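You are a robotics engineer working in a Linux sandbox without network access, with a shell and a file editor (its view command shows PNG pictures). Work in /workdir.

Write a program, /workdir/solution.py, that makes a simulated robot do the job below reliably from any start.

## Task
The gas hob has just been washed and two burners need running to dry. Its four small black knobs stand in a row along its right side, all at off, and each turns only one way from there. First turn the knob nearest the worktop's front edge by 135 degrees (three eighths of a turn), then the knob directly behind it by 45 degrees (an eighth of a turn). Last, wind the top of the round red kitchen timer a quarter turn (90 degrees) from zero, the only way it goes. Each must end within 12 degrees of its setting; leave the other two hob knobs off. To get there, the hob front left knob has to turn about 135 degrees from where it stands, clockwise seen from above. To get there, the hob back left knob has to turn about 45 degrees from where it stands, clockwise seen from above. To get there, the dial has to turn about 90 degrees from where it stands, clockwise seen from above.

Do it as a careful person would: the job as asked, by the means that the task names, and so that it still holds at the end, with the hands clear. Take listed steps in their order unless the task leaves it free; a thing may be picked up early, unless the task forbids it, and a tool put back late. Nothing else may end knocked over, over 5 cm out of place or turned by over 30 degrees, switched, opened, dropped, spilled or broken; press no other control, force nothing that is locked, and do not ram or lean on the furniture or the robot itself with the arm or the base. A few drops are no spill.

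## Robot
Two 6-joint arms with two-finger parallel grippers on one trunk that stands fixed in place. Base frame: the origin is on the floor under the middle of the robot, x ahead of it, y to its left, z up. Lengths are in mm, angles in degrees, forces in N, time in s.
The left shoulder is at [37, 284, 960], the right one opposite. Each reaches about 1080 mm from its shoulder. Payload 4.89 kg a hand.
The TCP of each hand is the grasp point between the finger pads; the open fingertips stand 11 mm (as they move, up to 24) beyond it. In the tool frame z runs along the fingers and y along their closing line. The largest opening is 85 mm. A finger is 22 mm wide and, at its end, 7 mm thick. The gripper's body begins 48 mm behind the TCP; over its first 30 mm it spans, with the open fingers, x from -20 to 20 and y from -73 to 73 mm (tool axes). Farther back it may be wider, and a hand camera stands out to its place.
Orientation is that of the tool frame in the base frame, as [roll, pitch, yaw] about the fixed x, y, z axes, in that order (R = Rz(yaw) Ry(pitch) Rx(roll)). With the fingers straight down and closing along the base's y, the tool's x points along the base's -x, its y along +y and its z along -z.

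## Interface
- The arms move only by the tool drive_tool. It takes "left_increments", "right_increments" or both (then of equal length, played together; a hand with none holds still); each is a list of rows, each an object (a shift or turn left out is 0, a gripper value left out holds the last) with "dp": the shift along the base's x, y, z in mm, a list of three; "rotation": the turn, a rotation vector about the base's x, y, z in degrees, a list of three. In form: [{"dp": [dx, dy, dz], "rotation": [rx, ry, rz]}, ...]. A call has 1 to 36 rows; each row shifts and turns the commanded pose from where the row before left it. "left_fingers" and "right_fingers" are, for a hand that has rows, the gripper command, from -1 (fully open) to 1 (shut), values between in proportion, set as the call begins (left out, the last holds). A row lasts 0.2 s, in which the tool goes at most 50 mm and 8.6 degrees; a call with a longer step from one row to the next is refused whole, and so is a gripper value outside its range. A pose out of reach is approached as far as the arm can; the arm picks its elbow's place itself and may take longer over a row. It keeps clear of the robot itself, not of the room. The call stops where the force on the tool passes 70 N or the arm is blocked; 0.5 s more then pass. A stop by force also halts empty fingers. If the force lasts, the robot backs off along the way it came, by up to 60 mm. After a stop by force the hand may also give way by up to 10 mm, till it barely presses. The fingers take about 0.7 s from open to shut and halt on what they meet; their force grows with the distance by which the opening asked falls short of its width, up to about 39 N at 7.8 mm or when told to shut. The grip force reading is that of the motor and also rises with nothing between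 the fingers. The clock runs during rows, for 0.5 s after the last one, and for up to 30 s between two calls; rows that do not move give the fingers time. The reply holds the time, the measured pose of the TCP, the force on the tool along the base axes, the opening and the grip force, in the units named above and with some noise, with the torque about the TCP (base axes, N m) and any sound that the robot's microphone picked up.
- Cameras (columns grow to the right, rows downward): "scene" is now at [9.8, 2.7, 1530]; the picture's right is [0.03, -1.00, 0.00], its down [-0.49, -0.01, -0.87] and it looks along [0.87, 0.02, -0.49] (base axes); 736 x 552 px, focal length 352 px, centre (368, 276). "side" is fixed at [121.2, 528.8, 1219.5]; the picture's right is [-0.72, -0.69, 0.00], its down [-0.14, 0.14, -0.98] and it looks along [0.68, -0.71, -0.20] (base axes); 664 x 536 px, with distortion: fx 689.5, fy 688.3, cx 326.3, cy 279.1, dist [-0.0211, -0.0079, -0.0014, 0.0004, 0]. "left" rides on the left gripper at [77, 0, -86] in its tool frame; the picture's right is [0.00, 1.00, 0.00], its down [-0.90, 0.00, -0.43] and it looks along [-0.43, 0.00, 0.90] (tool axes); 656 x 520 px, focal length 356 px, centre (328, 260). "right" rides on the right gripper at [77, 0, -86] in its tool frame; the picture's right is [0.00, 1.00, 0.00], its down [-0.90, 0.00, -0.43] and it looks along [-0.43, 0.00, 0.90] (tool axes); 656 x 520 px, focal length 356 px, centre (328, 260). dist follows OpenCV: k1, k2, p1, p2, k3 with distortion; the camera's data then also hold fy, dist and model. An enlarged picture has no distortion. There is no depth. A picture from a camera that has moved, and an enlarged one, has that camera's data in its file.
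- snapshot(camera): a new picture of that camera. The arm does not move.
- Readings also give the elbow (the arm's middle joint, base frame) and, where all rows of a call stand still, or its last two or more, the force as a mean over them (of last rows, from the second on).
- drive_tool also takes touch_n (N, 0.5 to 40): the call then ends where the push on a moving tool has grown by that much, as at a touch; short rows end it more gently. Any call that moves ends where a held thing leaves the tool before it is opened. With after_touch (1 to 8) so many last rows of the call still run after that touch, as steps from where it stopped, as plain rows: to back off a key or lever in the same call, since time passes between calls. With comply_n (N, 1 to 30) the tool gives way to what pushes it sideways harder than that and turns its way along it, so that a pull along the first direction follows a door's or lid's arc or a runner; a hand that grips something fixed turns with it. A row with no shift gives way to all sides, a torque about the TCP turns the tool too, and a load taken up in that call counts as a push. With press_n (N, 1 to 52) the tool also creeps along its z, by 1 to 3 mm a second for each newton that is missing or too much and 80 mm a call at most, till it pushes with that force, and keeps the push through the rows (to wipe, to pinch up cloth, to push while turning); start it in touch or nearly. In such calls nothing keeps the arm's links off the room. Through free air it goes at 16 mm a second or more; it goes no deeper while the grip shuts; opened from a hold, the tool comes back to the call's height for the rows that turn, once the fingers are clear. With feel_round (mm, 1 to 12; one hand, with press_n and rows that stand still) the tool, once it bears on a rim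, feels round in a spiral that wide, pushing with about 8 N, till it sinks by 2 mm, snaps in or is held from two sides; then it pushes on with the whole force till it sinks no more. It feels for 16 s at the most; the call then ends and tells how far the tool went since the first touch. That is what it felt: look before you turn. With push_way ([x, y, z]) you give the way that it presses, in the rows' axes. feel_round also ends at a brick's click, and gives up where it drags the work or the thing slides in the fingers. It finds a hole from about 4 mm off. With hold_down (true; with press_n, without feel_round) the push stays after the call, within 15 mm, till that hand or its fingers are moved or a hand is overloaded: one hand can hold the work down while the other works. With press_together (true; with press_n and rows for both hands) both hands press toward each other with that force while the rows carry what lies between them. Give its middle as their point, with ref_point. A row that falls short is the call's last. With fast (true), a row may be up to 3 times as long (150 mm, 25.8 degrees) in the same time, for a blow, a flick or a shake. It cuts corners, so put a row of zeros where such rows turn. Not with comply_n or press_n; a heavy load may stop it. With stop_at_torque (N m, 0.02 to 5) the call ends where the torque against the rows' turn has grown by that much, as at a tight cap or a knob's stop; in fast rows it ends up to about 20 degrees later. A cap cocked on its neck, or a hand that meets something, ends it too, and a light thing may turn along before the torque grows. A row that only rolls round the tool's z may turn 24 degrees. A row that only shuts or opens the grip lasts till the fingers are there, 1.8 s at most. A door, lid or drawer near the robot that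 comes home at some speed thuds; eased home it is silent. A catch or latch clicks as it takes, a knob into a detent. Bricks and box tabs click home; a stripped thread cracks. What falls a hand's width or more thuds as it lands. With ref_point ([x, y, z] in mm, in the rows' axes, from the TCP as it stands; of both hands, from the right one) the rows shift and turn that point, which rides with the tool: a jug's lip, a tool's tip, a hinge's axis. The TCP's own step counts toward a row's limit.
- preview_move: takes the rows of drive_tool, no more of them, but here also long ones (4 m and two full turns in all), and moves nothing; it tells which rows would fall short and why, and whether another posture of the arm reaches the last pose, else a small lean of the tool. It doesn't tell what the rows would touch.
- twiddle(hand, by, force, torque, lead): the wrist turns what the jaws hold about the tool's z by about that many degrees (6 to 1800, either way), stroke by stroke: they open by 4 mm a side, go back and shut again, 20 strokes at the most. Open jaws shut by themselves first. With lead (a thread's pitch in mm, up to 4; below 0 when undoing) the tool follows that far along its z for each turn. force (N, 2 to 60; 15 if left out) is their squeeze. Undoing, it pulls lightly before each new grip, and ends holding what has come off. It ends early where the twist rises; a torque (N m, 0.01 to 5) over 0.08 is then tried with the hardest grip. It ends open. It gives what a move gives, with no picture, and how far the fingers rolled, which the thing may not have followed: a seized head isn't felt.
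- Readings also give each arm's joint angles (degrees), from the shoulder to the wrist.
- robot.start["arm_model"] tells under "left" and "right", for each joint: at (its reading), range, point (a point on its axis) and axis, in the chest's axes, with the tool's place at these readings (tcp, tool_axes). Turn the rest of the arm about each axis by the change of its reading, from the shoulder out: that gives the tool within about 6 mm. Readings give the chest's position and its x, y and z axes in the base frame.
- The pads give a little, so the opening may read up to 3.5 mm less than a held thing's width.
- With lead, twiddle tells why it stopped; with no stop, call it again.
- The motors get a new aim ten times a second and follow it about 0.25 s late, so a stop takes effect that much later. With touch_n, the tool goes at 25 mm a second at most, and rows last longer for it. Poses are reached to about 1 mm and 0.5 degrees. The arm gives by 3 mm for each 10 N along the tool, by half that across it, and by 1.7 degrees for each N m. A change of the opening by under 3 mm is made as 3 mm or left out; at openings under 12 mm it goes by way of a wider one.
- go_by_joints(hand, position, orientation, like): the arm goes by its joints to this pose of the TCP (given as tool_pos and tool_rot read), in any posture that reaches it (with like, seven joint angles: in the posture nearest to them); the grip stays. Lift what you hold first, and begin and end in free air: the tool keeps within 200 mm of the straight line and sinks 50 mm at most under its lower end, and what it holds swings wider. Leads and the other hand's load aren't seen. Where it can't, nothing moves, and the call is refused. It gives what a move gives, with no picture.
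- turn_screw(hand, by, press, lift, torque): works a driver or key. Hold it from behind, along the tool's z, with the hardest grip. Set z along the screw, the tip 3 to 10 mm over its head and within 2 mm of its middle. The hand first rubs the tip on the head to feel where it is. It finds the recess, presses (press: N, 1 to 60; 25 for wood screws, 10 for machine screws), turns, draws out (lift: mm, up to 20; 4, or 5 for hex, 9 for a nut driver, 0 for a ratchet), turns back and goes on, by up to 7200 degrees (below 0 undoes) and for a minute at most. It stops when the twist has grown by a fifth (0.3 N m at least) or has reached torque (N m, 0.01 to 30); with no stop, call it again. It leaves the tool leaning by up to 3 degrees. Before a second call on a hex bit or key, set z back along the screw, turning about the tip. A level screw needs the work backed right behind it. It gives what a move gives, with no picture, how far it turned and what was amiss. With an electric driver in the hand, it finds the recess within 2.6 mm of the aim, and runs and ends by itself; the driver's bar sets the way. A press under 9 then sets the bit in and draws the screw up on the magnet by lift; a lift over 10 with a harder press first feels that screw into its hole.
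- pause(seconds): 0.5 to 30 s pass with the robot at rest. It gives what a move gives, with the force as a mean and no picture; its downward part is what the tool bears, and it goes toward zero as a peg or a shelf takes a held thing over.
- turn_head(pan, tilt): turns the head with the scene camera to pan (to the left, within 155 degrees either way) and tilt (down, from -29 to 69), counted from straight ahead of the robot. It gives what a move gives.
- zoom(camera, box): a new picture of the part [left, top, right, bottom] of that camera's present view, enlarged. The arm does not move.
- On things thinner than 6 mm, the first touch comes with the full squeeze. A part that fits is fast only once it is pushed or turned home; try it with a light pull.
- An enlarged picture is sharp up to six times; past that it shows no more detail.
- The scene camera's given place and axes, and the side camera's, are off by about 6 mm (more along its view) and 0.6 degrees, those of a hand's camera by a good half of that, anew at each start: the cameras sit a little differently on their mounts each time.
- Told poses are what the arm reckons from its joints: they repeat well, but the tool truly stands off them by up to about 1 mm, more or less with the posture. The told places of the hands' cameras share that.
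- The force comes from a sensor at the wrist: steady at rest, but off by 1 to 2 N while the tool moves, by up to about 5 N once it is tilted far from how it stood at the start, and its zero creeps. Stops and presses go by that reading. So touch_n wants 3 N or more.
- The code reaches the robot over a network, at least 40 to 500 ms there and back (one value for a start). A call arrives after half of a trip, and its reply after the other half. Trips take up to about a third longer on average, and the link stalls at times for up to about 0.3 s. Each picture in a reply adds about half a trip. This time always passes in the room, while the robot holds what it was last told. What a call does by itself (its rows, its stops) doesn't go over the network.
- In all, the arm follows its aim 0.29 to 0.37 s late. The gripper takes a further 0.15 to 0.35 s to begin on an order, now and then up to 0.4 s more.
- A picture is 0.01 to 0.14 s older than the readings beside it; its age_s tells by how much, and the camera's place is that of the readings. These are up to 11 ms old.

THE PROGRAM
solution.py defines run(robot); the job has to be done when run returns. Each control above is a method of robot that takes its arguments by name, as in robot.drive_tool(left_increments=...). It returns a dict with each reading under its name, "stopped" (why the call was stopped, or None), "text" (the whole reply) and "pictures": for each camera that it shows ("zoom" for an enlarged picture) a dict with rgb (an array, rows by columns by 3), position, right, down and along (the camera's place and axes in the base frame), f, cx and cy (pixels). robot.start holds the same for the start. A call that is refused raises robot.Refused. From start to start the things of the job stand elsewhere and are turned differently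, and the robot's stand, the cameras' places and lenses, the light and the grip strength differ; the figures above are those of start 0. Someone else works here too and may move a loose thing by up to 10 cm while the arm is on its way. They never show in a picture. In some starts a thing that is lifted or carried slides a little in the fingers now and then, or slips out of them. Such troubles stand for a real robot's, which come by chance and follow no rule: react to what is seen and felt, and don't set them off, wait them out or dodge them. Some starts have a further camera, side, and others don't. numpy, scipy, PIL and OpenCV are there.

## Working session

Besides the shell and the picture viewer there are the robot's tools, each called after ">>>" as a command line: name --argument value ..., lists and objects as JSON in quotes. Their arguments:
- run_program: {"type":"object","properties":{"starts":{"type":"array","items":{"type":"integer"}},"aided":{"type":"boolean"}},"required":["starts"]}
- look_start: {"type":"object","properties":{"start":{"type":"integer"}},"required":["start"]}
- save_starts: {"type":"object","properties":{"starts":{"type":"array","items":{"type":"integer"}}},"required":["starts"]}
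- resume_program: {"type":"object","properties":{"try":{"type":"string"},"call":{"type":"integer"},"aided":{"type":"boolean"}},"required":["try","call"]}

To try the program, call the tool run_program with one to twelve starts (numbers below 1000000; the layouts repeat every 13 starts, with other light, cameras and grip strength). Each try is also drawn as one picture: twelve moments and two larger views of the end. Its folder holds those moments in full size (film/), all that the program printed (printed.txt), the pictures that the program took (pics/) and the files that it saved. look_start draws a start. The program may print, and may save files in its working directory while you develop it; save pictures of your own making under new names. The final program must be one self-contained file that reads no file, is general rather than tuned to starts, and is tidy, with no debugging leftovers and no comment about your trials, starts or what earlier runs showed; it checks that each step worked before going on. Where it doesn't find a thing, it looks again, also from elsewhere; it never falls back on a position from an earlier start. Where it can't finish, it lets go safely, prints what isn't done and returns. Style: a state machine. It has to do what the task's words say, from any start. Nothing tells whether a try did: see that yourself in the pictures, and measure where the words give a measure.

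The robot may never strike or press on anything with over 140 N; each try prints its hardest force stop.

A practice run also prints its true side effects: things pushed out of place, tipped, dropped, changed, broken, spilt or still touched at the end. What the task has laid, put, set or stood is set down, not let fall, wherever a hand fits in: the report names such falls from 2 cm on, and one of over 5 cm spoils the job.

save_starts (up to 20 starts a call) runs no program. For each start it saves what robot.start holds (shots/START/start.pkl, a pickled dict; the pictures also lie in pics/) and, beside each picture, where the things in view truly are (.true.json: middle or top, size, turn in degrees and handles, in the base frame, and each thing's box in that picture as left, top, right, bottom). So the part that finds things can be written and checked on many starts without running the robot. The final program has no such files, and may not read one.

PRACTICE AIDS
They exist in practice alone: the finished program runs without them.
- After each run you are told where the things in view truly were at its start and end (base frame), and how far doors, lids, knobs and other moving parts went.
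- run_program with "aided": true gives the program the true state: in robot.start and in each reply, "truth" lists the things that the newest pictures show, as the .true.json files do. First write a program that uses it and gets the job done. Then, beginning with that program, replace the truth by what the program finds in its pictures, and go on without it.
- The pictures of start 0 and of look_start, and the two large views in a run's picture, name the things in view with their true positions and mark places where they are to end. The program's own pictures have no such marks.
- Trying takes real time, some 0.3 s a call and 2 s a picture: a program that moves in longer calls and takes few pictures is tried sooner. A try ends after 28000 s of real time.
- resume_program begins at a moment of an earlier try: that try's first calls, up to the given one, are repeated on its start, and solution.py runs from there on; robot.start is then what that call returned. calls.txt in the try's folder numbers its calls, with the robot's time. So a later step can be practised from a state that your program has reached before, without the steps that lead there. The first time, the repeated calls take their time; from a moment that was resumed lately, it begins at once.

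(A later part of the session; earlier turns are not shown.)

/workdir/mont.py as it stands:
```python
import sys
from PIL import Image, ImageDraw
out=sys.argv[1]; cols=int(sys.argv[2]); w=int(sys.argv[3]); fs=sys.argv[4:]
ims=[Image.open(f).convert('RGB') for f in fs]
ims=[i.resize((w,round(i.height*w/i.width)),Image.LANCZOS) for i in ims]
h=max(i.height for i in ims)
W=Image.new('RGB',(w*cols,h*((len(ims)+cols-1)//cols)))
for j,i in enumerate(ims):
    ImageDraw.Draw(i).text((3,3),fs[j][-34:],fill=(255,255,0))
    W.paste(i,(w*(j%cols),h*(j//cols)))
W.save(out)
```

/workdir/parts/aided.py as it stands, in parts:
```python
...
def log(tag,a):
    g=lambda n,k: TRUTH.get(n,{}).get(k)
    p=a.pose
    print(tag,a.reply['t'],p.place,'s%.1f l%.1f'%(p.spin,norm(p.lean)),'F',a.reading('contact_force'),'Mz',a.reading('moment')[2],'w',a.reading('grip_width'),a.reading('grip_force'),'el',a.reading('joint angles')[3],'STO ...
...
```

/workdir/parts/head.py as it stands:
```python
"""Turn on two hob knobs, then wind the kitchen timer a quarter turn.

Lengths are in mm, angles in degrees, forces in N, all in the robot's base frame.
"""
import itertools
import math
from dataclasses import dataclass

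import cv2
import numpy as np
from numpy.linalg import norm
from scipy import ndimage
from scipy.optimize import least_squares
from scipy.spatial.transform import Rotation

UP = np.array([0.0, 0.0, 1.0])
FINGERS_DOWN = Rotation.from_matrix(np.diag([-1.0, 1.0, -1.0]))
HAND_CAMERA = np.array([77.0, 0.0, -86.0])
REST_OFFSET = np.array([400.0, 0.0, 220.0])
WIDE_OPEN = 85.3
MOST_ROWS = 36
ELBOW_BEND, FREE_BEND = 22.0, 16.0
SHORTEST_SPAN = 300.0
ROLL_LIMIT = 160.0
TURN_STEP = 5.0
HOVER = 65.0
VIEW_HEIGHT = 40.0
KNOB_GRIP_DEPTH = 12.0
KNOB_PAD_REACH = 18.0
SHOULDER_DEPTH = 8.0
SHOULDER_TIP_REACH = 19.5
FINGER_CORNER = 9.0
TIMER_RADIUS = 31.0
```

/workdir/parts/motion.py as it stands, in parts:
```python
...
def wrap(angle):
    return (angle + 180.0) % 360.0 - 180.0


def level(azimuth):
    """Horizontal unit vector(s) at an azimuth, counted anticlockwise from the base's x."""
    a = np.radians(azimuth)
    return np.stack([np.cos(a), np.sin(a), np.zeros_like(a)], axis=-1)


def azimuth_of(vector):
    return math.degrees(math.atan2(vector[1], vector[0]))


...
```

View /workdir/pics/a.png

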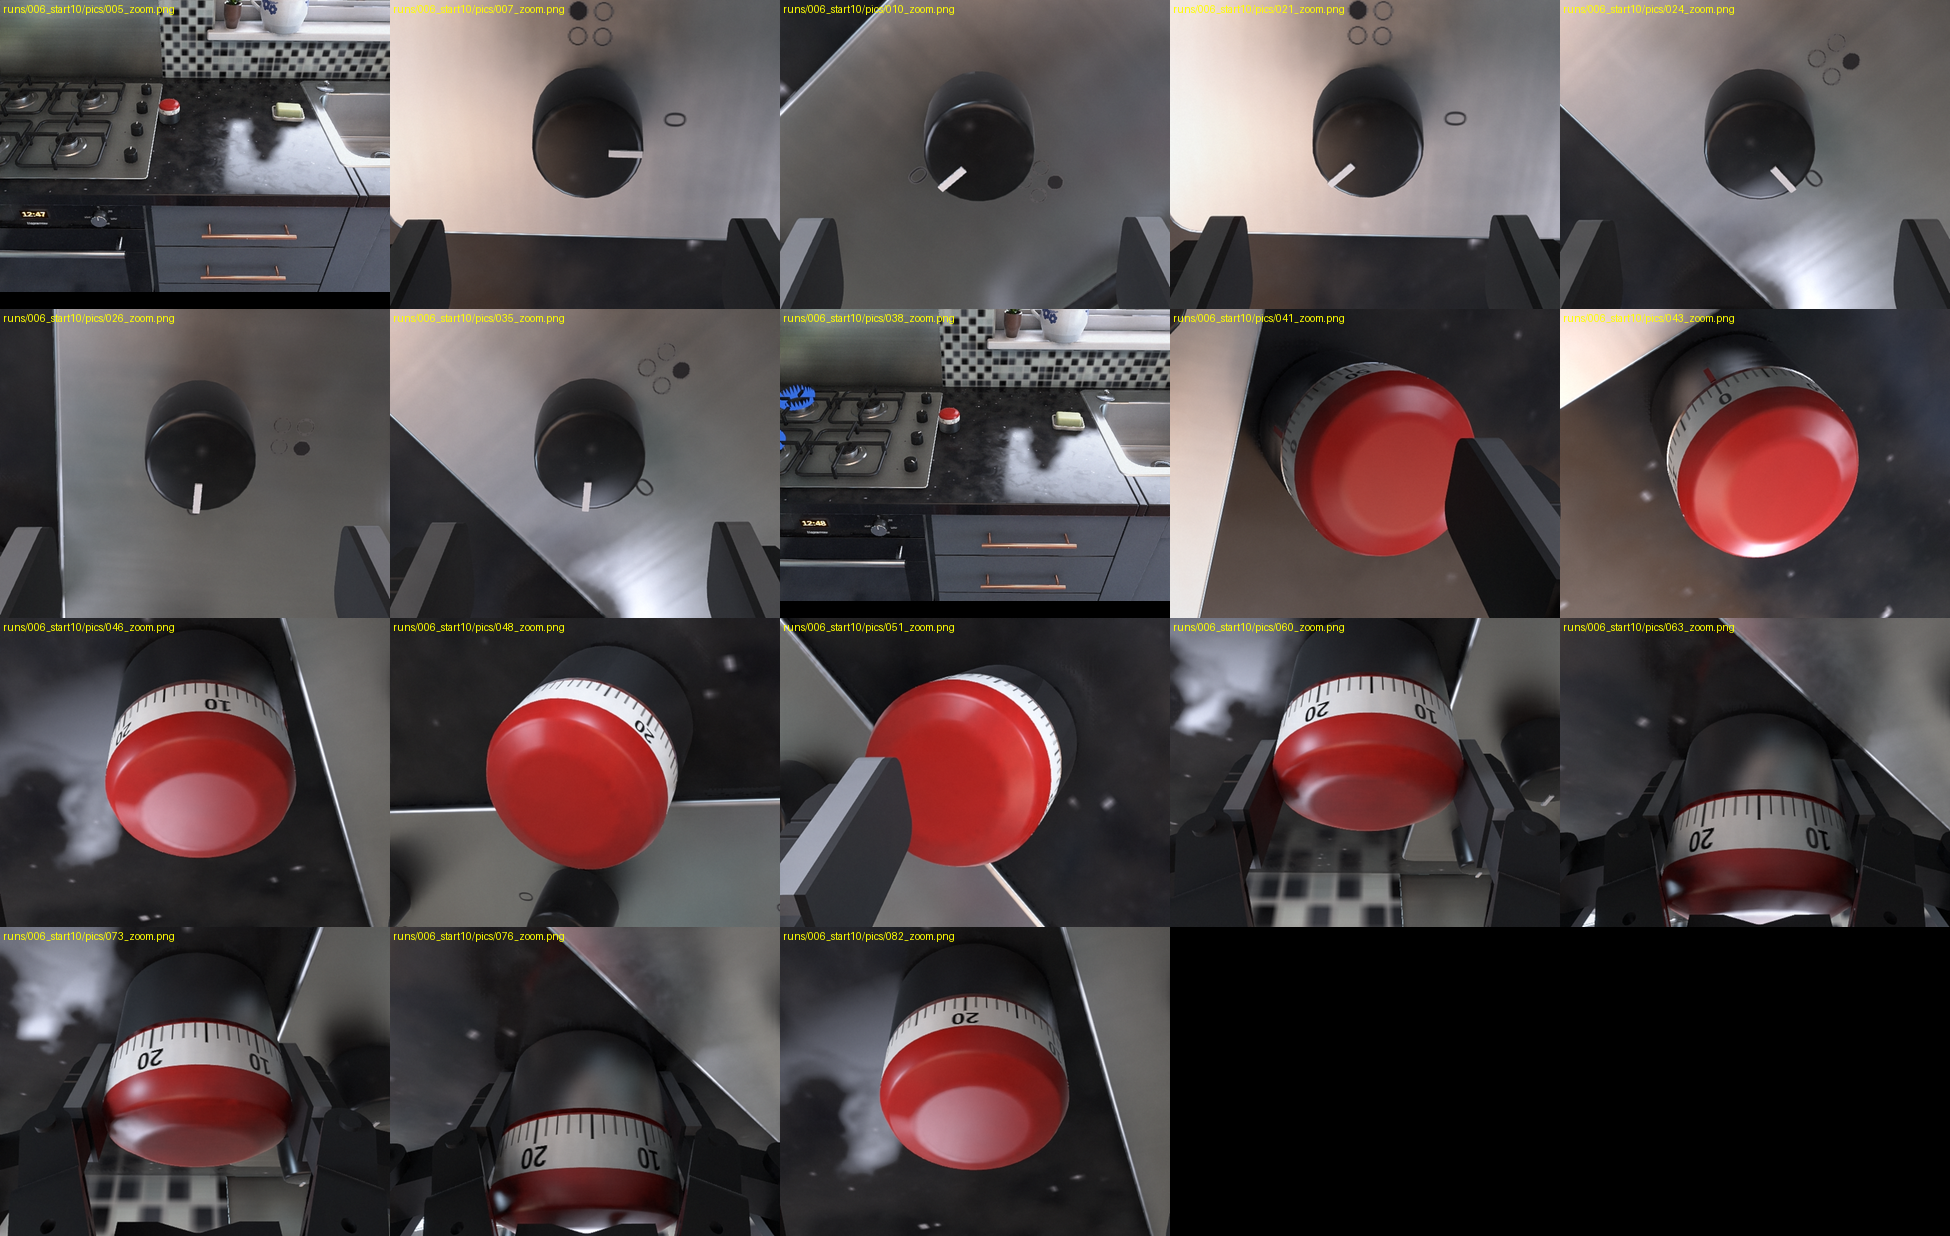

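```bash
cd /workdir; cat > parts/vision.py <<'E'
# ---------------------------------------------------------------- pictures

class View:
    """A picture together with its camera."""

    def __init__(self, picture):
        self.rgb = np.asarray(picture["rgb"], dtype=np.float32)
        self.position = np.asarray(picture["position"], dtype=float)
        self.axes = np.array([picture["right"], picture["down"], picture["along"]], dtype=float)
        self.focal = float(picture["f"])
        self.centre = np.array([picture["cx"], picture["cy"]], dtype=float) - 0.5

    def project(self, points):
        local = (points - self.position) @ self.axes.T
        return self.centre + self.focal * local[..., :2] / np.maximum(local[..., 2:], 1e-3)

    def sample(self, image, points):
        return sample(image, self.project(points))


def sample(image, pixels):
    """Values of image at (column, row) pairs; NaN outside it."""
    return ndimage.map_coordinates(image, [pixels[..., 1], pixels[..., 0]], order=1, cval=np.nan)


def darkness(rgb):
    return -np.log(cv2.GaussianBlur(rgb, (0, 0), 1.0).mean(axis=2) + 10.0)


def redness(rgb):
    red, green, blue = cv2.split(cv2.GaussianBlur(rgb, (0, 0), 1.2))
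    return (red - np.maximum(green, blue) - np.maximum(green - blue, 0.0)) / (red + 25.0)


@dataclass
class Shape:
    """An upright round thing: rings of (radius, depth under its top), and what sets it off."""
    rings: tuple
    cue: object

    def points(self, top):
        around = level(np.arange(0.0, 360.0, 4.0))
        return np.concatenate([top + radius * around - depth * UP for radius, depth in self.rings])


KNOB = Shape(((19.0, 28.0), (17.2, 1.5), (16.0, 0.0)), darkness)
CAP = Shape(((TIMER_RADIUS, 15.0), (TIMER_RADIUS, 11.0), (27.0, 4.0), (19.0, 0.0)), redness)


def spot(view, shape, height):
    """(contrast, top) of everything on the worktop that looks like shape, the clearest first."""
    x, y = np.meshgrid(np.arange(*SEARCH_AHEAD, 3.0), np.arange(*SEARCH_ACROSS, 3.0))
    tops = np.stack([x, y, np.full_like(x, height)], axis=-1)
    cue, (radius, depth) = shape.cue(view.rgb), shape.rings[0]
    ways = level(np.arange(10.0, 360.0, 20.0))
    contrast = np.zeros(x.shape)
    for way in ways:
        near_side = (view.position - tops) @ way > 0
        middles = tops - near_side[..., None] * depth * UP
        step = (view.sample(cue, middles + 0.65 * radius * way)
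                - view.sample(cue, middles + 1.4 * radius * way))
        contrast += np.clip(np.nan_to_num(step) / 0.35, -1.0, 1.0) / len(ways)
    contrast = ndimage.gaussian_filter(contrast, 0.8)
    peaks = (contrast == ndimage.maximum_filter(contrast, 15)) & (contrast > LEAST_CONTRAST)
    return sorted(zip(contrast[peaks], tops[peaks]), key=lambda found: -found[0])


def find_knob_row(view, height):
    """Tops of four evenly spaced knobs in a row leading away from the robot, or None."""
    found = spot(view, KNOB, height)
    contrast, tops = np.array([c for c, _ in found]), np.array([t for _, t in found])
    best, best_contrast = None, 0.0
    for first, last in itertools.permutations(tops, 2):
        step = (last - first) / 3.0
        if first[0] > FARTHEST_WORK or not 50.0 < norm(step) < 160.0 or abs(azimuth_of(step)) > 30.0:
            continue
        gaps = norm(tops - (first + np.arange(-1, 4)[:, None] * step)[:, None], axis=2)
        before, *members = gaps.min(axis=1) < 12.0
        row = gaps.argmin(axis=1)[1:]
        if all(members) and not before and contrast[row].sum() > best_contrast:
            best, best_contrast = tops[row], contrast[row].sum()
    return best


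def fit_outline(view, shape, top):
    """The middle of the shape's top, from its outline near the guess; None if it does not fit."""
    cue = shape.cue(view.rgb)
    for reach in (6.0, 4.0, 2.0, 1.2):
        scale = view.focal / ((top - view.position) @ view.axes[2])
        pixels = view.project(shape.points(top))
        hull = cv2.convexHull(pixels.astype(np.float32))[:, 0].astype(float)
        sides = np.roll(hull, -1, axis=0) - hull
        ends = np.cumsum(norm(sides, axis=1))
        along = np.linspace(0.0, ends[-1], 90, endpoint=False)
        i = np.searchsorted(ends, along, side="right")
        tangents = sides[i] / norm(sides[i], axis=1, keepdims=True)
        outline = hull[i] + sides[i] - tangents * (ends[i] - along)[:, None]
        normals = tangents @ np.array([[0.0, -1.0], [1.0, 0.0]])
        offsets = np.arange(-reach * scale - 1.0, reach * scale + 1.0, 0.25)
        probes = outline[:, None] + offsets[:, None] * normals[:, None]
        gap = max(1.5, 0.3 * scale) * normals[:, None]
        drop = np.nan_to_num(sample(cue, probes - gap) - sample(cue, probes + gap))
        clear = drop.max(axis=1) > 0.08
        if clear.mean() < 0.5:
            return None
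        edges = (outline * normals).sum(axis=1) + offsets[drop.argmax(axis=1)]

        def misfit(shift):
            bounds = (view.project(shape.points(top + shift)) @ normals.T).max(axis=0)
            return (bounds - edges)[clear] / scale

        fit = least_squares(misfit, np.zeros(3), loss="cauchy", f_scale=reach / 6.0, x_scale=5.0)
        top = top + fit.x
    agreeing = np.abs(fit.fun) < max(0.5, 1.0 / scale)
    return top if agreeing.sum() > 0.55 * len(outline) else None


E
cat >> parts/head.py <<'E'
E
python3 - <<'E'
s=open('parts/head.py').read().rstrip('\n')
s+='''
SEARCH_AHEAD, SEARCH_ACROSS = (450.0, 1350.0), (-700.0, 700.0)
FARTHEST_WORK = 1080.0
LEAST_CONTRAST = 0.5


'''
open('parts/head.py','w').write(s)
E
cat parts/head.py parts/motion.py parts/vision.py > lib.py
cat > tu.py <<'E'
from lib import *
import pickle, json, glob, time, os, sys
from PIL import Image
np.set_printoptions(precision=2,suppress=True,linewidth=200)
def load(f):
    d=json.load(open(f[:-4]+'.json')); d['rgb']=np.array(Image.open(f).convert('RGB')); return View(d)
def truth(i):
    th={}
    for f in glob.glob(f'shots/{i%13}/pics/*.true.json'):
        for t in json.load(open(f))['things']: th[t['name']]=t
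    return [np.array(th[n]['centre'])+14*UP for n in ('hob front left knob','hob back left knob','dial')]
YAW=[128,82,-74,101,-28,73,85,51,119,3,180,-147,-93]
E
cat > t1.py <<'E'
from tu import *
for s in (1,3,10):
    k1,k2,d=truth(s); fs=sorted(glob.glob(f'runs/006_start{s}/pics/*zoom.png'))
    v=load(fs[0]); t=time.time(); row=find_knob_row(v,944); print(s,'row',None if row is None else (row-k1)[:,:2].tolist(),round(time.time()-t,1),[round(c,2) for c,_ in spot(v,KNOB,944)][:12])
    print('  cap',[(round(c,2),t-d) for c,t in spot(v,CAP,972)])
    for j,(sh,tp) in {1:(KNOB,k1),2:(KNOB,k1),3:(KNOB,k1),4:(KNOB,k2),5:(KNOB,k2),6:(KNOB,k2),8:(CAP,d),9:(CAP,d),10:(CAP,d),11:(CAP,d),12:(CAP,d)}.items():
        v=load(fs[j]); c=spot(v,sh,tp[2]); r=fit_outline(v,sh,c[0][1] if c else tp)
        print('  ',j,[(round(a,2),b-tp) for a,b in c][:1],None if r is None else (r-tp, v.axes@(r-tp)))
        if r is not None:
            im=v.rgb.astype(np.uint8).copy(); cv2.polylines(im,[np.round(cv2.convexHull(v.project(sh.points(r)).astype(np.float32))*16).astype(np.int32)],True,(0,255,0),1,cv2.LINE_AA,4)
            Image.fromarray(im[60:460,128:528]).save(f'pics/f_{s}_{j:02d}.png')
E
python3 t1.py | sed 's/np.float64//g; s/array//g'; python3 mont.py pics/a.png 4 400 pics/f_1_0[125].png pics/f_1_10.png pics/f_3_0[1258].png
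```

```text
1 row [[-5.0, 3.0], [115.0, 3.0], [235.0, 6.0], [349.0, 6.0]] 0.5 [(0.92), (0.91), (0.89), (0.89), (0.86), (0.83), (0.81), (0.81), (0.78), (0.74), (0.73), (0.73)]
  cap [((0.83), ([4., 4., 0.]))]
   1 [((0.93), ([1., 3., 0.]))] (([-0.91, -2.83, -1.75]), ([-0.77,  1.84,  2.82]))
   2 [((0.91), ([1., 0., 0.]))] (([ 2.98,  1.6 , -2.97]), ([-0.79,  1.68,  4.1 ]))
   3 [((0.98), ([1., 3., 0.]))] (([-0.78, -2.72, -2.28]), ([-0.64,  1.5 ,  3.24]))
   4 [((0.97), ([-2.,  3.,  0.]))] (([ 1.91, -2.79, -1.12]), ([-0.62,  1.97,  2.91]))
   5 [((0.97), ([-5.,  0.,  0.]))] (([ 2.86, -0.83, -1.41]), ([-0.84,  1.4 ,  2.86]))
   6 [((0.98), ([-2.,  3.,  0.]))] (([ 1.67, -2.78, -1.65]), ([-0.79,  1.49,  3.22]))
   8 [((0.98), ([-2.,  4.,  0.]))] (([-3.19, -1.75, -0.67]), ([-1.69,  2.62,  1.99]))
   9 [((0.97), ([-2.,  1.,  0.]))] (([ 1.19, -4.08, -1.03]), ([-1.46,  3.17,  2.64]))
   10 [((0.99), ([ 1., -2.,  0.]))] (([ 4.64, -0.44, -0.56]), ([-1.73,  3.66,  2.37]))
   11 [((0.99), ([ 1., -2.,  0.]))] (([ 2.54,  4.04, -1.16]), ([-2.3 ,  3.29,  2.84]))
   12 [((0.99), ([4., 1., 0.]))] (([-2.53,  3.42, -1.19]), ([-2.12,  2.82,  2.66]))
3 row [[-27.0, -6.0], [87.0, -6.0], [201.0, -6.0], [306.0, -6.0]] 0.5 [(0.84), (0.83), (0.83), (0.82), (0.8), (0.8), (0.8), (0.79), (0.78), (0.75), (0.75), (0.74)]
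  cap [((0.99), ([-32.,   7.,   0.]))]
   1 [((0.92), ([3., 0., 0.]))] (([  2.05,  -9.  , -13.19]), ([ 2.73,  2.24, 15.7 ]))
   2 [((0.88), ([-3.,  3.,  0.]))] (([  6.2 ,  10.24, -18.95]), ([ 3.85,  2.13, 21.98]))
   3 [((0.93), ([3., 0., 0.]))] (([  1.98,  -9.31, -13.35]), ([ 2.71,  2.45, 15.98]))
   4 [((0.98), ([0., 3., 0.]))] (([  8.51,  -4.78, -12.37]), ([ 2.86,  2.06, 15.35]))
   5 [((0.95), ([-3.,  3.,  0.]))] (([  9.16,   2.76, -12.88]), ([ 2.82,  1.58, 15.72]))
   6 [((0.98), ([0., 3., 0.]))] (([  8.51,  -4.82, -12.54]), ([ 2.72,  2.03, 15.54]))
   8 [((0.99), ([4., 1., 0.]))] (([0.13, 0.29, 6.67]), ([ 1.  ,  0.62, -6.58]))
   9 [((0.97), ([1., 4., 0.]))] (([ 0.19, -0.64,  3.04]), ([ 0.66,  1.84, -2.42]))
   10 [((1.0), ([-2., -2.,  0.]))] (([-1.13, -1.42,  4.07]), ([-1.21,  1.26, -4.1 ]))
   11 [((1.0), ([ 1., -2.,  0.]))] (([ 0.74, -1.9 ,  4.47]), ([-1.02,  0.  , -4.81]))
   12 [((0.98), ([ 4., -2.,  0.]))] (([ 0.5 , -1.97,  6.14]), ([-0.19, -0.32, -6.46]))
10 row [[18.0, 5.0], [144.0, 5.0], [270.0, 2.0], [393.0, 2.0]] 0.4 [(0.93), (0.93), (0.92), (0.87), (0.86), (0.84), (0.81), (0.81), (0.8), (0.7), (0.7), (0.68)]
  cap [((1.0), ([35.,  0.,  0.]))]
   1 [((0.92), ([0., 5., 0.]))] (([ 0.98,  3.4 , -4.95]), ([ 1.1 , -5.17,  3.03]))
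   2 [((0.86), ([-6., -4.,  0.]))] (([-1.67, -0.57, -5.34]), ([ 0.85, -3.68,  4.17]))
   3 [((0.95), ([0., 8., 0.]))] (([ 0.7 ,  3.24, -5.23]), ([ 0.78, -5.16,  3.33]))
   4 [((0.93), ([-6.,  5.,  0.]))] (([-1.41,  3.06, -4.24]), ([ 1.44, -4.58,  2.52]))
   5 [((0.92), ([-6.,  2.,  0.]))] (([-1.91,  1.27, -5.23]), ([ 1.42, -3.88,  3.95]))
   6 [((0.91), ([-6.,  5.,  0.]))] (([-1.29,  2.84, -4.51]), ([ 1.33, -4.49,  2.87]))
   8 [((0.99), ([5., 6., 0.]))] (([5.63, 1.16, 4.45]), ([ 0.92, -5.01, -5.19]))
   9 [((0.99), ([5., 9., 0.]))] (([3.17, 4.96, 2.97]), ([ 1.62, -4.34, -4.69]))
   10 [((0.97), ([-7.,  3.,  0.]))] (([-2.5 ,  2.41, -0.75]), ([ 1.35, -2.78, -1.75]))
   11 [((1.0), ([-4., -6.,  0.]))] (([-1.37, -3.19,  2.37]), ([-0.41, -2.22, -3.55]))
   12 [((0.93), ([-1., -9.,  0.]))] (([ 3.63, -1.94,  3.74]), ([-1.27, -3.56, -4.08]))
```

View /workdir/pics/a.png

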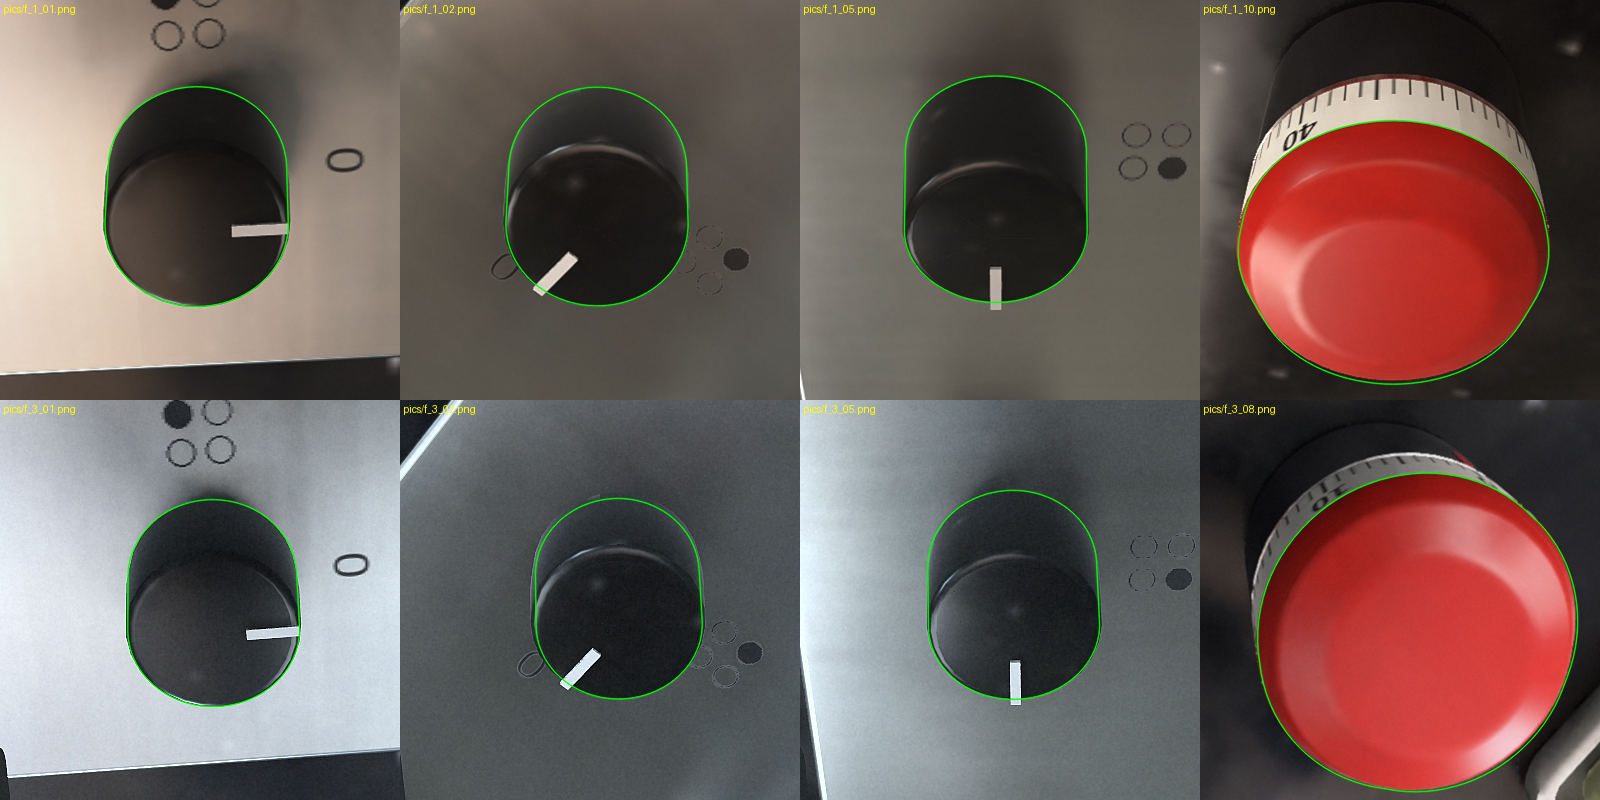

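```bash
cd /workdir; python3 - <<'E'
s=open('parts/vision.py').read()
s=s.replace('''    return (red - np.maximum(green, blue) - np.maximum(green - blue, 0.0)) / (red + 25.0)
''','''    light = cv2.GaussianBlur(cv2.dilate(red, np.ones((17, 17))), (0, 0), 3.0)
    return (red - np.maximum(green, blue) - np.maximum(green - blue, 0.0)) / (light + 25.0)
''')
open('parts/vision.py','w').write(s)
E
cat parts/head.py parts/motion.py parts/vision.py > lib.py
cat > t2.py <<'E'
from tu import *
rows=[]
for s in (1,3,10):
    k1,k2,d=truth(s); fs=sorted(glob.glob(f'runs/006_start{s}/pics/*zoom.png'))
    for j in range(8,13):
        v=load(fs[j]); r=fit_outline(v,CAP,d)
        print(s,j,v.axes@(r-d))
        az=YAW[s]-90+np.arange(-30,330,0.25); dep=np.arange(12,40,0.2)
        P=r+31.1*level(az)[None]-dep[:,None,None]*UP
        im=np.nan_to_num(np.stack([v.sample(v.rgb[...,c],P) for c in range(3)],-1))
        ray=v.position-P; ray/=norm(ray,axis=-1,keepdims=True)
        im*=((ray*level(az)).sum(-1)>0.03)[...,None]
        rows.append(im)
im=np.concatenate(rows[:5]+rows[5:7]+rows[10:13]).astype(np.uint8)
im[:,::240][::6]=255
Image.fromarray(im).save('pics/a.png')
E
python3 t2.py
```

```text
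1 8 [-1.7   2.65  2.42]
1 9 [-1.42  3.21  3.2 ]
1 10 [-1.77  3.78  3.49]
1 11 [-2.18  3.35  3.49]
1 12 [-2.07  2.9   3.36]
3 8 [ 0.9   0.74 -5.7 ]
3 9 [ 0.53  1.83 -2.57]
3 10 [-1.26  1.22 -3.12]
3 11 [-0.98  0.05 -4.14]
3 12 [-0.11 -0.19 -5.53]
10 8 [ 0.93 -4.95 -4.55]
10 9 [ 1.46 -4.26 -3.78]
10 10 [ 1.43 -2.94 -1.36]
10 11 [-0.24 -2.18 -2.57]
10 12 [-1.2  -3.61 -4.24]
```

View /workdir/pics/a.png

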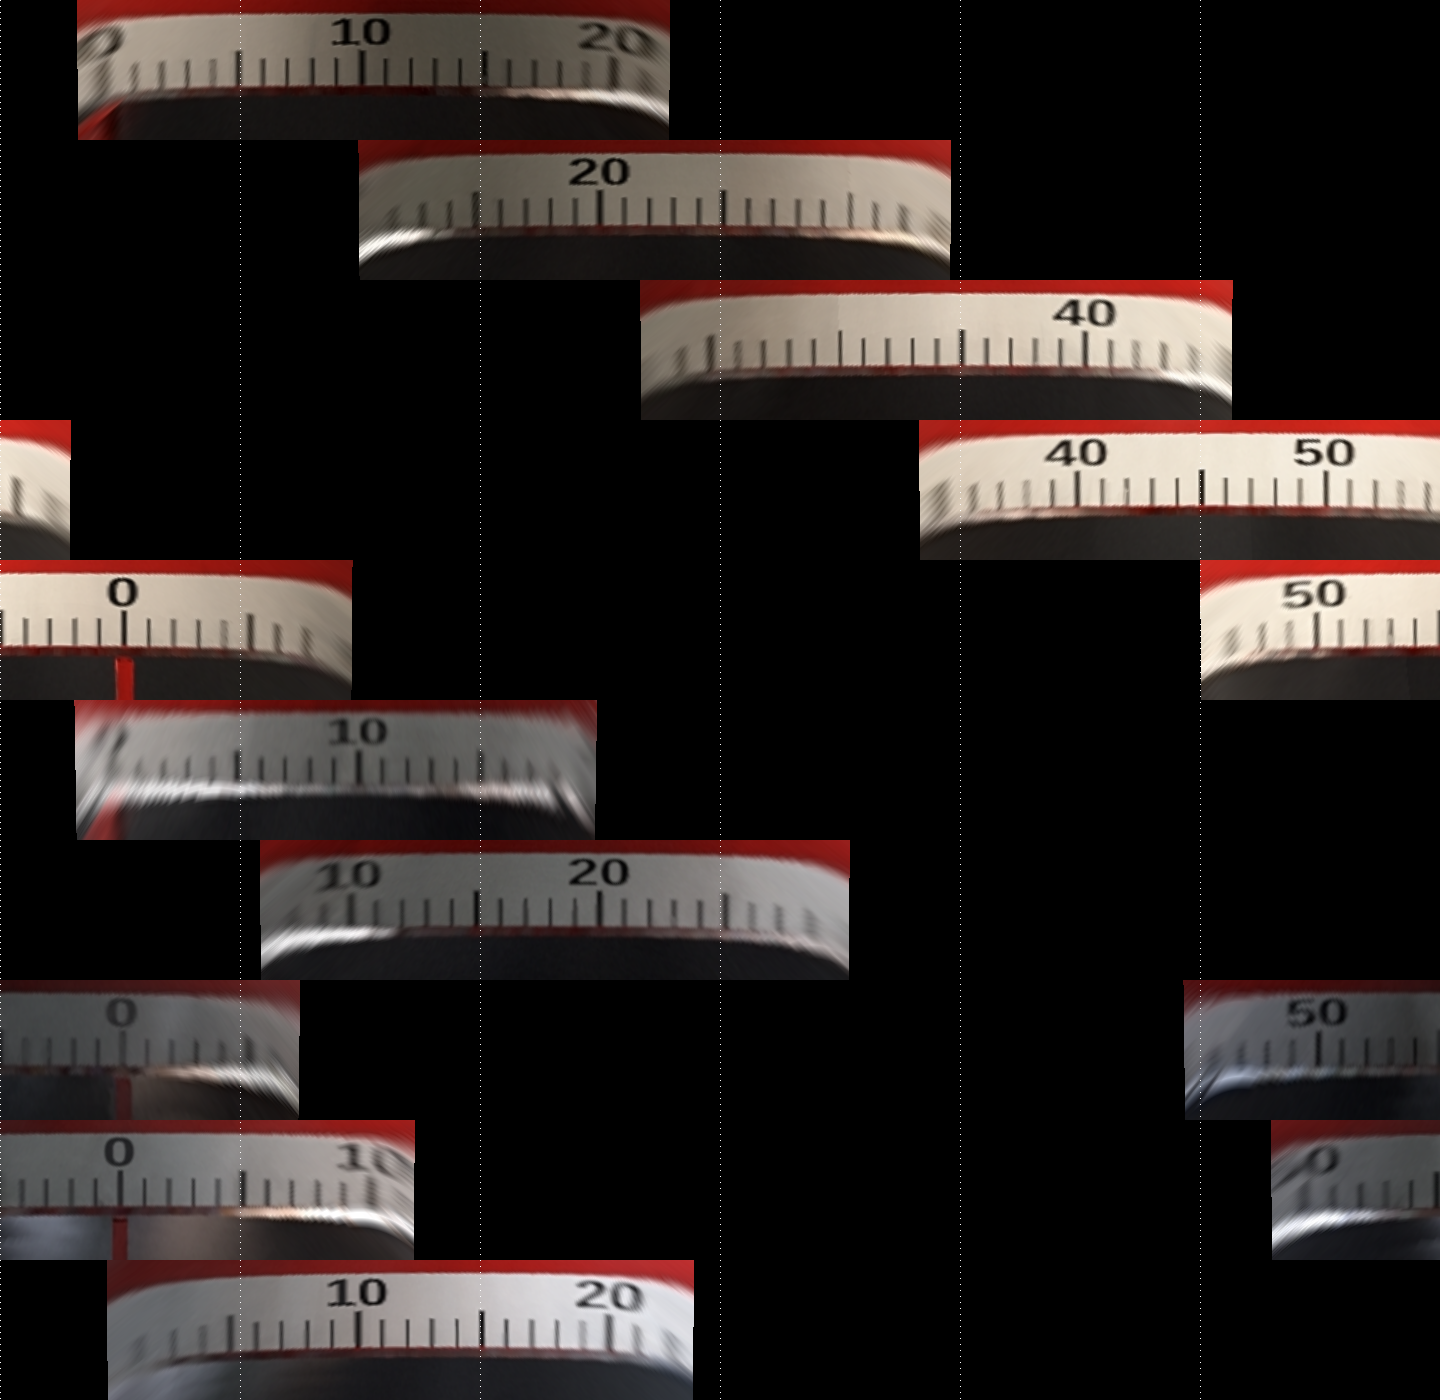

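```bash
cd /workdir; cat > t3.py <<'E'
from tu import *
import lib
data=[]
orig=lib.least_squares
def spy(f,*a,**k):
    cl=dict(zip(f.__code__.co_freevars,[c.cell_contents for c in f.__closure__])); spy.last=cl
    return orig(f,*a,**k)
lib.least_squares=spy
for name,sh,js,mk,p0 in (('cap',CAP,range(8,13),lambda p:((31,p[0]),(p[1],p[2]),(p[3],p[4]),(p[5],0)),[15,31,11,27,4,19]),
                   ('knob',KNOB,range(1,7),lambda p:((19,p[0]),(p[1],p[2]),(p[3],0)),[28,17.2,1.5,16])):
    data=[]
    for s in (1,3,10):
        T=truth(s); fs=sorted(glob.glob(f'runs/006_start{s}/pics/*zoom.png'))
        for j in js:
            d=T[2] if j>7 else T[(j-1)//3]
            v=load(fs[j]); r=fit_outline(v,sh,spot(v,sh,d[2])[0][1]); data.append((s,d,dict(spy.last),r))
    n=len(p0)
    def res(x):
        S=Shape(mk(x[:n]),None); out=[(x[:n]-p0)*0.2]
        for i,(s,d,c,r) in enumerate(data):
            b=(c['view'].project(S.points(r+x[n+3*i:n+3*i+3]))@c['normals'].T).max(0)
            out.append((b-c['edges'])[c['clear']]/c['scale'])
        return np.concatenate(out)
    x0=np.r_[p0,np.zeros(3*len(data))]
    f=orig(res,x0,loss='cauchy',f_scale=0.2,max_nfev=40)
    print(name,np.round(mk(f.x[:n]),2).tolist(),np.median(abs(res(x0))),np.median(abs(f.fun)))
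    for s0 in (1,3,10): print(s0,*[c['view'].axes@(r+f.x[n+3*i:n+3*i+3]-d) for i,(s,d,c,r) in enumerate(data) if s==s0])
E
python3 t3.py
```

```text
cap [[31.0, 12.7], [31.1, 10.9], [27.87, 4.68], [19.0, 0.0]] 0.19139214982570538 0.03654957618893298
1 [-1.67  1.14  0.69] [-1.42  1.63  0.86] [-1.75  2.18  0.97] [-2.21  1.72  0.88] [-2.1   1.31  1.05]
3 [ 0.62  0.18 -6.04] [-0.33  0.62 -5.15] [-1.23 -0.   -5.89] [-0.22 -1.12 -6.41] [ 0.24 -1.06 -6.42]
10 [ 0.21 -5.46 -5.12] [ 1.02 -5.29 -5.15] [ 1.58 -3.69 -4.5 ] [ 0.27 -3.19 -3.92] [-0.67 -4.01 -4.52]
knob [[19.0, 29.02], [17.74, 1.29], [16.7, 0.0]] 0.10770675335830847 0.06523594346675562
1 [-0.79  1.58  6.62] [-0.84  1.64  9.41] [-0.66  1.24  7.1 ] [-0.68  1.84  7.1 ] [-0.85  1.21  7.14] [-0.82  1.33  7.39]
3 [ 2.76  1.99 19.87] [ 3.77  1.76 24.33] [ 2.74  2.21 20.08] [ 2.86  1.86 19.59] [ 2.9   1.38 20.37] [ 2.73  1.84 19.83]
10 [ 1.17 -5.58  6.72] [ 0.79 -4.    8.39] [ 0.87 -5.58  6.9 ] [ 1.41 -4.99  6.39] [ 1.4  -4.22  7.89] [ 1.29 -4.87  6.7 ]
```

```bash
cd /workdir; python3 - <<'E'
s=open('parts/vision.py').read()
s=s.replace("KNOB = Shape(((19.0, 28.0), (17.2, 1.5), (16.0, 0.0)), darkness)","KNOB = Shape(((17.8, 27.3), (16.6, 1.2), (15.6, 0.0)), darkness)")
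s=s.replace("((TIMER_RADIUS, 15.0), (TIMER_RADIUS, 11.0), (27.0, 4.0), (19.0, 0.0))","((TIMER_RADIUS, 13.0), (TIMER_RADIUS, 11.1), (27.8, 5.0), (17.0, 0.0))")
s+='''@dataclass
class Sighting:
    """A picture, and where a thing's top lies according to that picture alone."""
    view: View
    top: np.ndarray


def read_pointer(sighting):
    """Azimuth of the white line on a knob's top, or None."""
    x, y = np.meshgrid(*[np.arange(-18.0, 18.0, 0.2)] * 2)
    face = sighting.top + np.stack([x, y, np.zeros_like(x)], axis=-1)
    grey = np.nan_to_num(sighting.view.sample(sighting.view.rgb.mean(axis=2), face))
    lines = ndimage.white_tophat(ndimage.grey_opening(grey, 5), 21) * (np.hypot(x, y) < 15.5)
    labels, count = ndimage.label(lines > max(20.0, 0.5 * lines.max()))
    if not count:
        return None
    line = labels == 1 + np.bincount(labels.ravel())[1:].argmax()
    points = np.column_stack([x[line], y[line]])
    middle = points.mean(axis=0)
    if len(points) < 150 or norm(middle) < 7.0:
        return None
    axis = np.linalg.eigh(np.cov(points.T))[1][:, 1]
    azimuth = azimuth_of(axis * np.sign(axis @ middle))
    return azimuth if abs(wrap(azimuth - azimuth_of(middle))) < 15.0 else None


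def unroll(sighting, radius, depths):
    """The timer's side as a strip (depth by azimuth by colour), and how squarely each azimuth shows."""
    view, ways = sighting.view, level(STRIP_AZIMUTHS)
    wall = sighting.top + radius * ways - depths[:, None, None] * UP
    strip = np.stack([view.sample(channel, wall) for channel in cv2.split(view.rgb)], axis=-1)
    rays = view.position - wall[0]
    facing = (rays * ways).sum(axis=1) / norm(rays, axis=1)
    return np.nan_to_num(strip), np.where(np.isnan(strip).any(axis=(0, 2)), 0.0, facing)


@functools.cache
def drawn_numerals():
    """The minute numerals of the timer's scale as a strip, with the 0 at azimuth 0."""
    strip = np.zeros((len(NUMERAL_DEPTHS), len(STRIP_AZIMUTHS)))
    for minutes in SCALE_NUMERALS:
        text = str(minutes)
        for i, digit in enumerate(text):
            glyph = cv2.putText(np.zeros((120, 120), np.uint8), digit, (20, 95),
                                cv2.FONT_HERSHEY_SIMPLEX, 3.0, 255, 10)[26:104, 21:81]
            glyph = cv2.resize(glyph, (16, 22), interpolation=cv2.INTER_AREA) / 255.0
            strip[1:23, 12 * minutes + 16 * i - 8 * len(text) + np.arange(16)] = glyph
    return ndimage.gaussian_filter(strip, 1.0, mode=("nearest", "wrap"))


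def scale_match(sighting):
    """For each azimuth, how well the numerals in a picture agree with the scale's 0 being there."""
    strip, facing = unroll(sighting, TIMER_RADIUS + 0.2, NUMERAL_DEPTHS)
    grey = strip.mean(axis=2)
    paper = ndimage.grey_closing(grey, (1, 25), mode="wrap")
    ink = np.clip(2.0 * (1.0 - grey / (paper + 1.0)) - 0.1, 0.0, 1.0)
    ink = ndimage.gaussian_filter(ink, 0.7)
    weight, drawn = np.clip(8.0 * (facing - 0.12), 0.0, 1.0), drawn_numerals()

    def correlate(seen, pattern):
        return np.fft.irfft(np.fft.rfft(seen) * np.fft.rfft(pattern).conj()).sum(axis=0)

    return 2.0 * correlate(weight * ink, drawn) - correlate(weight, drawn ** 2)


def read_zero(sightings):
    """Azimuth of the 0 of the timer's scale, or None if the pictures leave it in doubt."""
    match = sum(scale_match(sighting) for sighting in sightings)
    zero = STRIP_AZIMUTHS[match.argmax()]
    rival = match[np.abs(wrap(STRIP_AZIMUTHS - zero)) > 5.0].max()
    return zero if match.max() - max(rival, 0.0) > SCALE_MARGIN else None


def index_match(sighting):
    """For each azimuth, how much a picture shows a narrow red mark on the timer's body there."""
    strip, facing = unroll(sighting, TIMER_RADIUS + 0.7, INDEX_DEPTHS)
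    red, green, blue = np.median(strip, axis=0).T
    tint = ndimage.gaussian_filter1d((red - np.maximum(green, blue)) / (red + 25.0), 2.0, mode="wrap")
    ridge = tint - np.maximum(np.roll(tint, 14), np.roll(tint, -14))
    return np.minimum(ridge, tint) * np.clip(10.0 * (facing - 0.06), 0.0, 1.0)


def read_index(sightings):
    """Azimuth of the red mark on the timer's body, or None."""
    match = np.max([index_match(sighting) for sighting in sightings], axis=0)
    return STRIP_AZIMUTHS[match.argmax()] if match.max() > INDEX_TINT else None


'''
open('parts/vision.py','w').write(s)
s=open('parts/head.py').read().rstrip('\n')
s=s.replace("import itertools","import functools\nimport itertools")
s+='''
STRIP_AZIMUTHS = np.arange(0.0, 360.0, 0.5)
NUMERAL_DEPTHS = np.arange(13.5, 19.7, 0.25)
INDEX_DEPTHS = np.arange(31.0, 37.0, 0.5)
SCALE_NUMERALS = (0, 10, 20, 40, 50)
SCALE_MARGIN = 12.0
INDEX_TINT = 0.12


'''
open('parts/head.py','w').write(s)
E
cat parts/head.py parts/motion.py parts/vision.py > lib.py
cat > t2.py <<'E'
from tu import *
rows=[np.roll(255*(1-drawn_numerals())[...,None]*np.ones(3),60,1)]
for s in (1,3,10):
    k1,k2,d=truth(s); fs=sorted(glob.glob(f'runs/006_start{s}/pics/*zoom.png'))
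    o=[]
    for j in range(1,7):
        v=load(fs[j]); r=fit_outline(v,KNOB,spot(v,KNOB,944)[0][1]); o.append(read_pointer(Sighting(v,r)))
    print(np.array(o))
    for j in range(8,13):
        v=load(fs[j]); r=fit_outline(v,CAP,d); S=Sighting(v,r); z=YAW[s]-90
        m=scale_match(S); e=wrap(STRIP_AZIMUTHS-z); im=index_match(S)
        print(s,j,'zero err %.1f best %.0f margin %.0f'%(e[m.argmax()],m[abs(e)<5].max(),m[abs(e)<5].max()-m[abs(e)>5].max()),'| idx err %.1f %.2f rival %.2f facing %.2f'%(e[im.argmax()],im[abs(e)<8].max(),im[abs(e)>8].max(),unroll(S,31.7,INDEX_DEPTHS)[1][abs(e).argmin()]))
        st,f=unroll(S,31.2,NUMERAL_DEPTHS); rows.append(np.roll(st*(f>0.12)[:,None],60-2*z,1))
im=np.concatenate(rows).astype(np.uint8)
Image.fromarray(im).resize((1440,im.shape[0]*2)).save('pics/a.png')
E
python3 t2.py
```

```text
[0.07721784468613921 0.0 -134.59343252326195 None 0.09044092082861889 -45.314009995354695]
1 8 zero err 0.5 best 343 margin 97 | idx err 2.5 0.39 rival 0.01 facing 0.14
1 9 zero err 0.5 best 239 margin 147 | idx err 86.0 -0.00 rival 0.01 facing -0.56
1 10 zero err 0.0 best 213 margin 150 | idx err 170.0 -0.00 rival 0.01 facing -0.68
1 11 zero err 0.5 best 411 margin 109 | idx err -53.0 -0.00 rival 0.01 facing -0.11
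1 12 zero err 0.5 best 349 margin 190 | idx err 0.0 0.63 rival 0.00 facing 0.51
[   0.56    0.08 -134.77    0.98    0.56  -45.62]
3 8 zero err -0.5 best 178 margin 22 | idx err 2.0 0.23 rival 0.00 facing 0.10
3 9 zero err -0.5 best 372 margin 71 | idx err 42.5 -0.00 rival 0.00 facing -0.34
3 10 zero err -0.5 best 83 margin 98 | idx err -11.0 -0.00 rival -0.00 facing -0.73
3 11 zero err -0.5 best 247 margin 91 | idx err -11.0 -0.00 rival 0.00 facing -0.38
3 12 zero err -0.5 best 239 margin 62 | idx err -136.0 0.00 rival 0.00 facing 0.01
[   0.63    0.41 -135.18   -0.09    0.    -44.39]
10 8 zero err 0.0 best 250 margin 124 | idx err -0.5 0.24 rival 0.00 facing 0.31
10 9 zero err 0.0 best 222 margin 160 | idx err 0.0 0.37 rival 0.00 facing 0.48
10 10 zero err 0.0 best 373 margin 80 | idx err 47.0 0.02 rival 0.04 facing 0.06
10 11 zero err 0.0 best 216 margin 146 | idx err 74.0 -0.00 rival 0.01 facing -0.55
10 12 zero err -0.5 best 1 margin 2 | idx err 119.5 -0.00 rival 0.00 facing -0.53
```

View /workdir/pics/a.png

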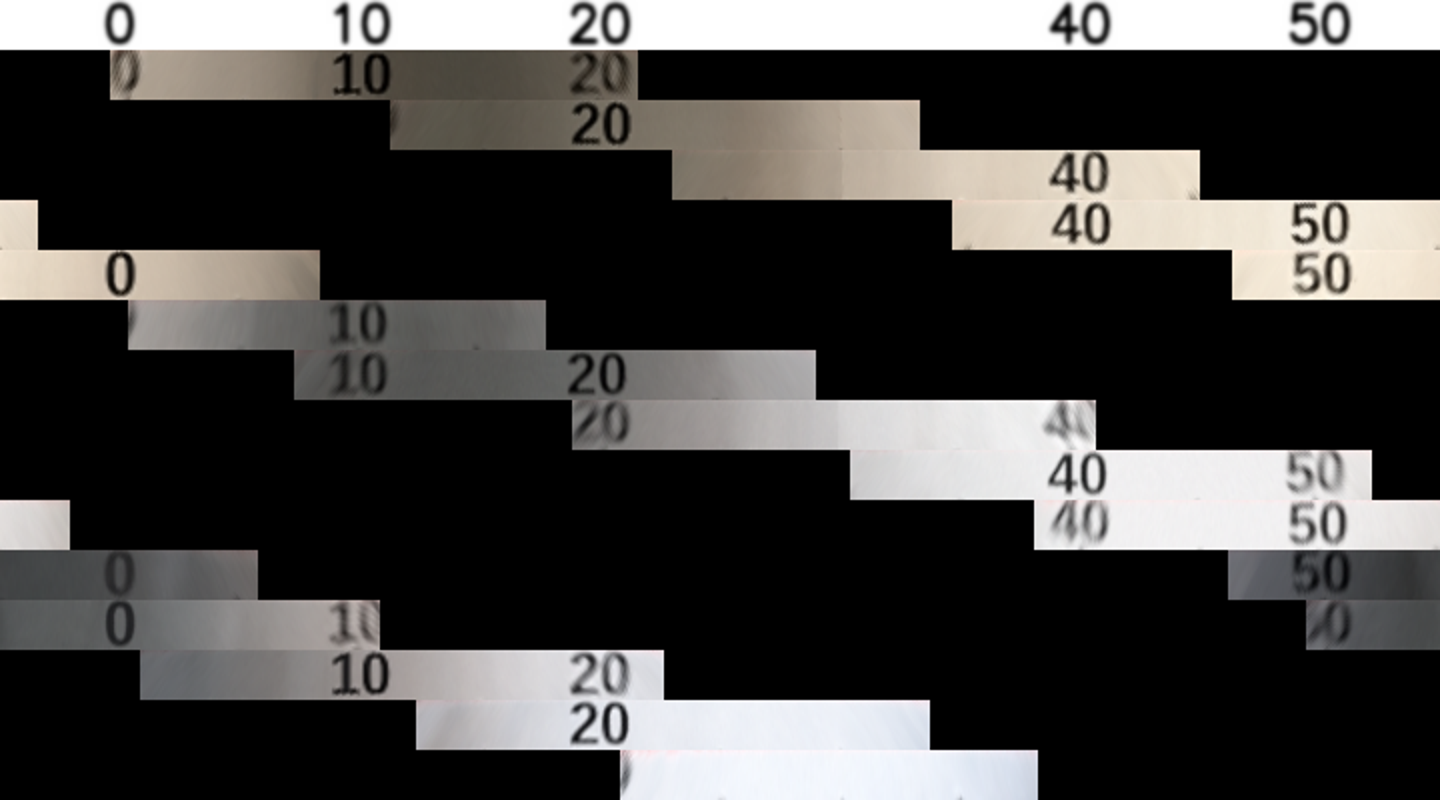

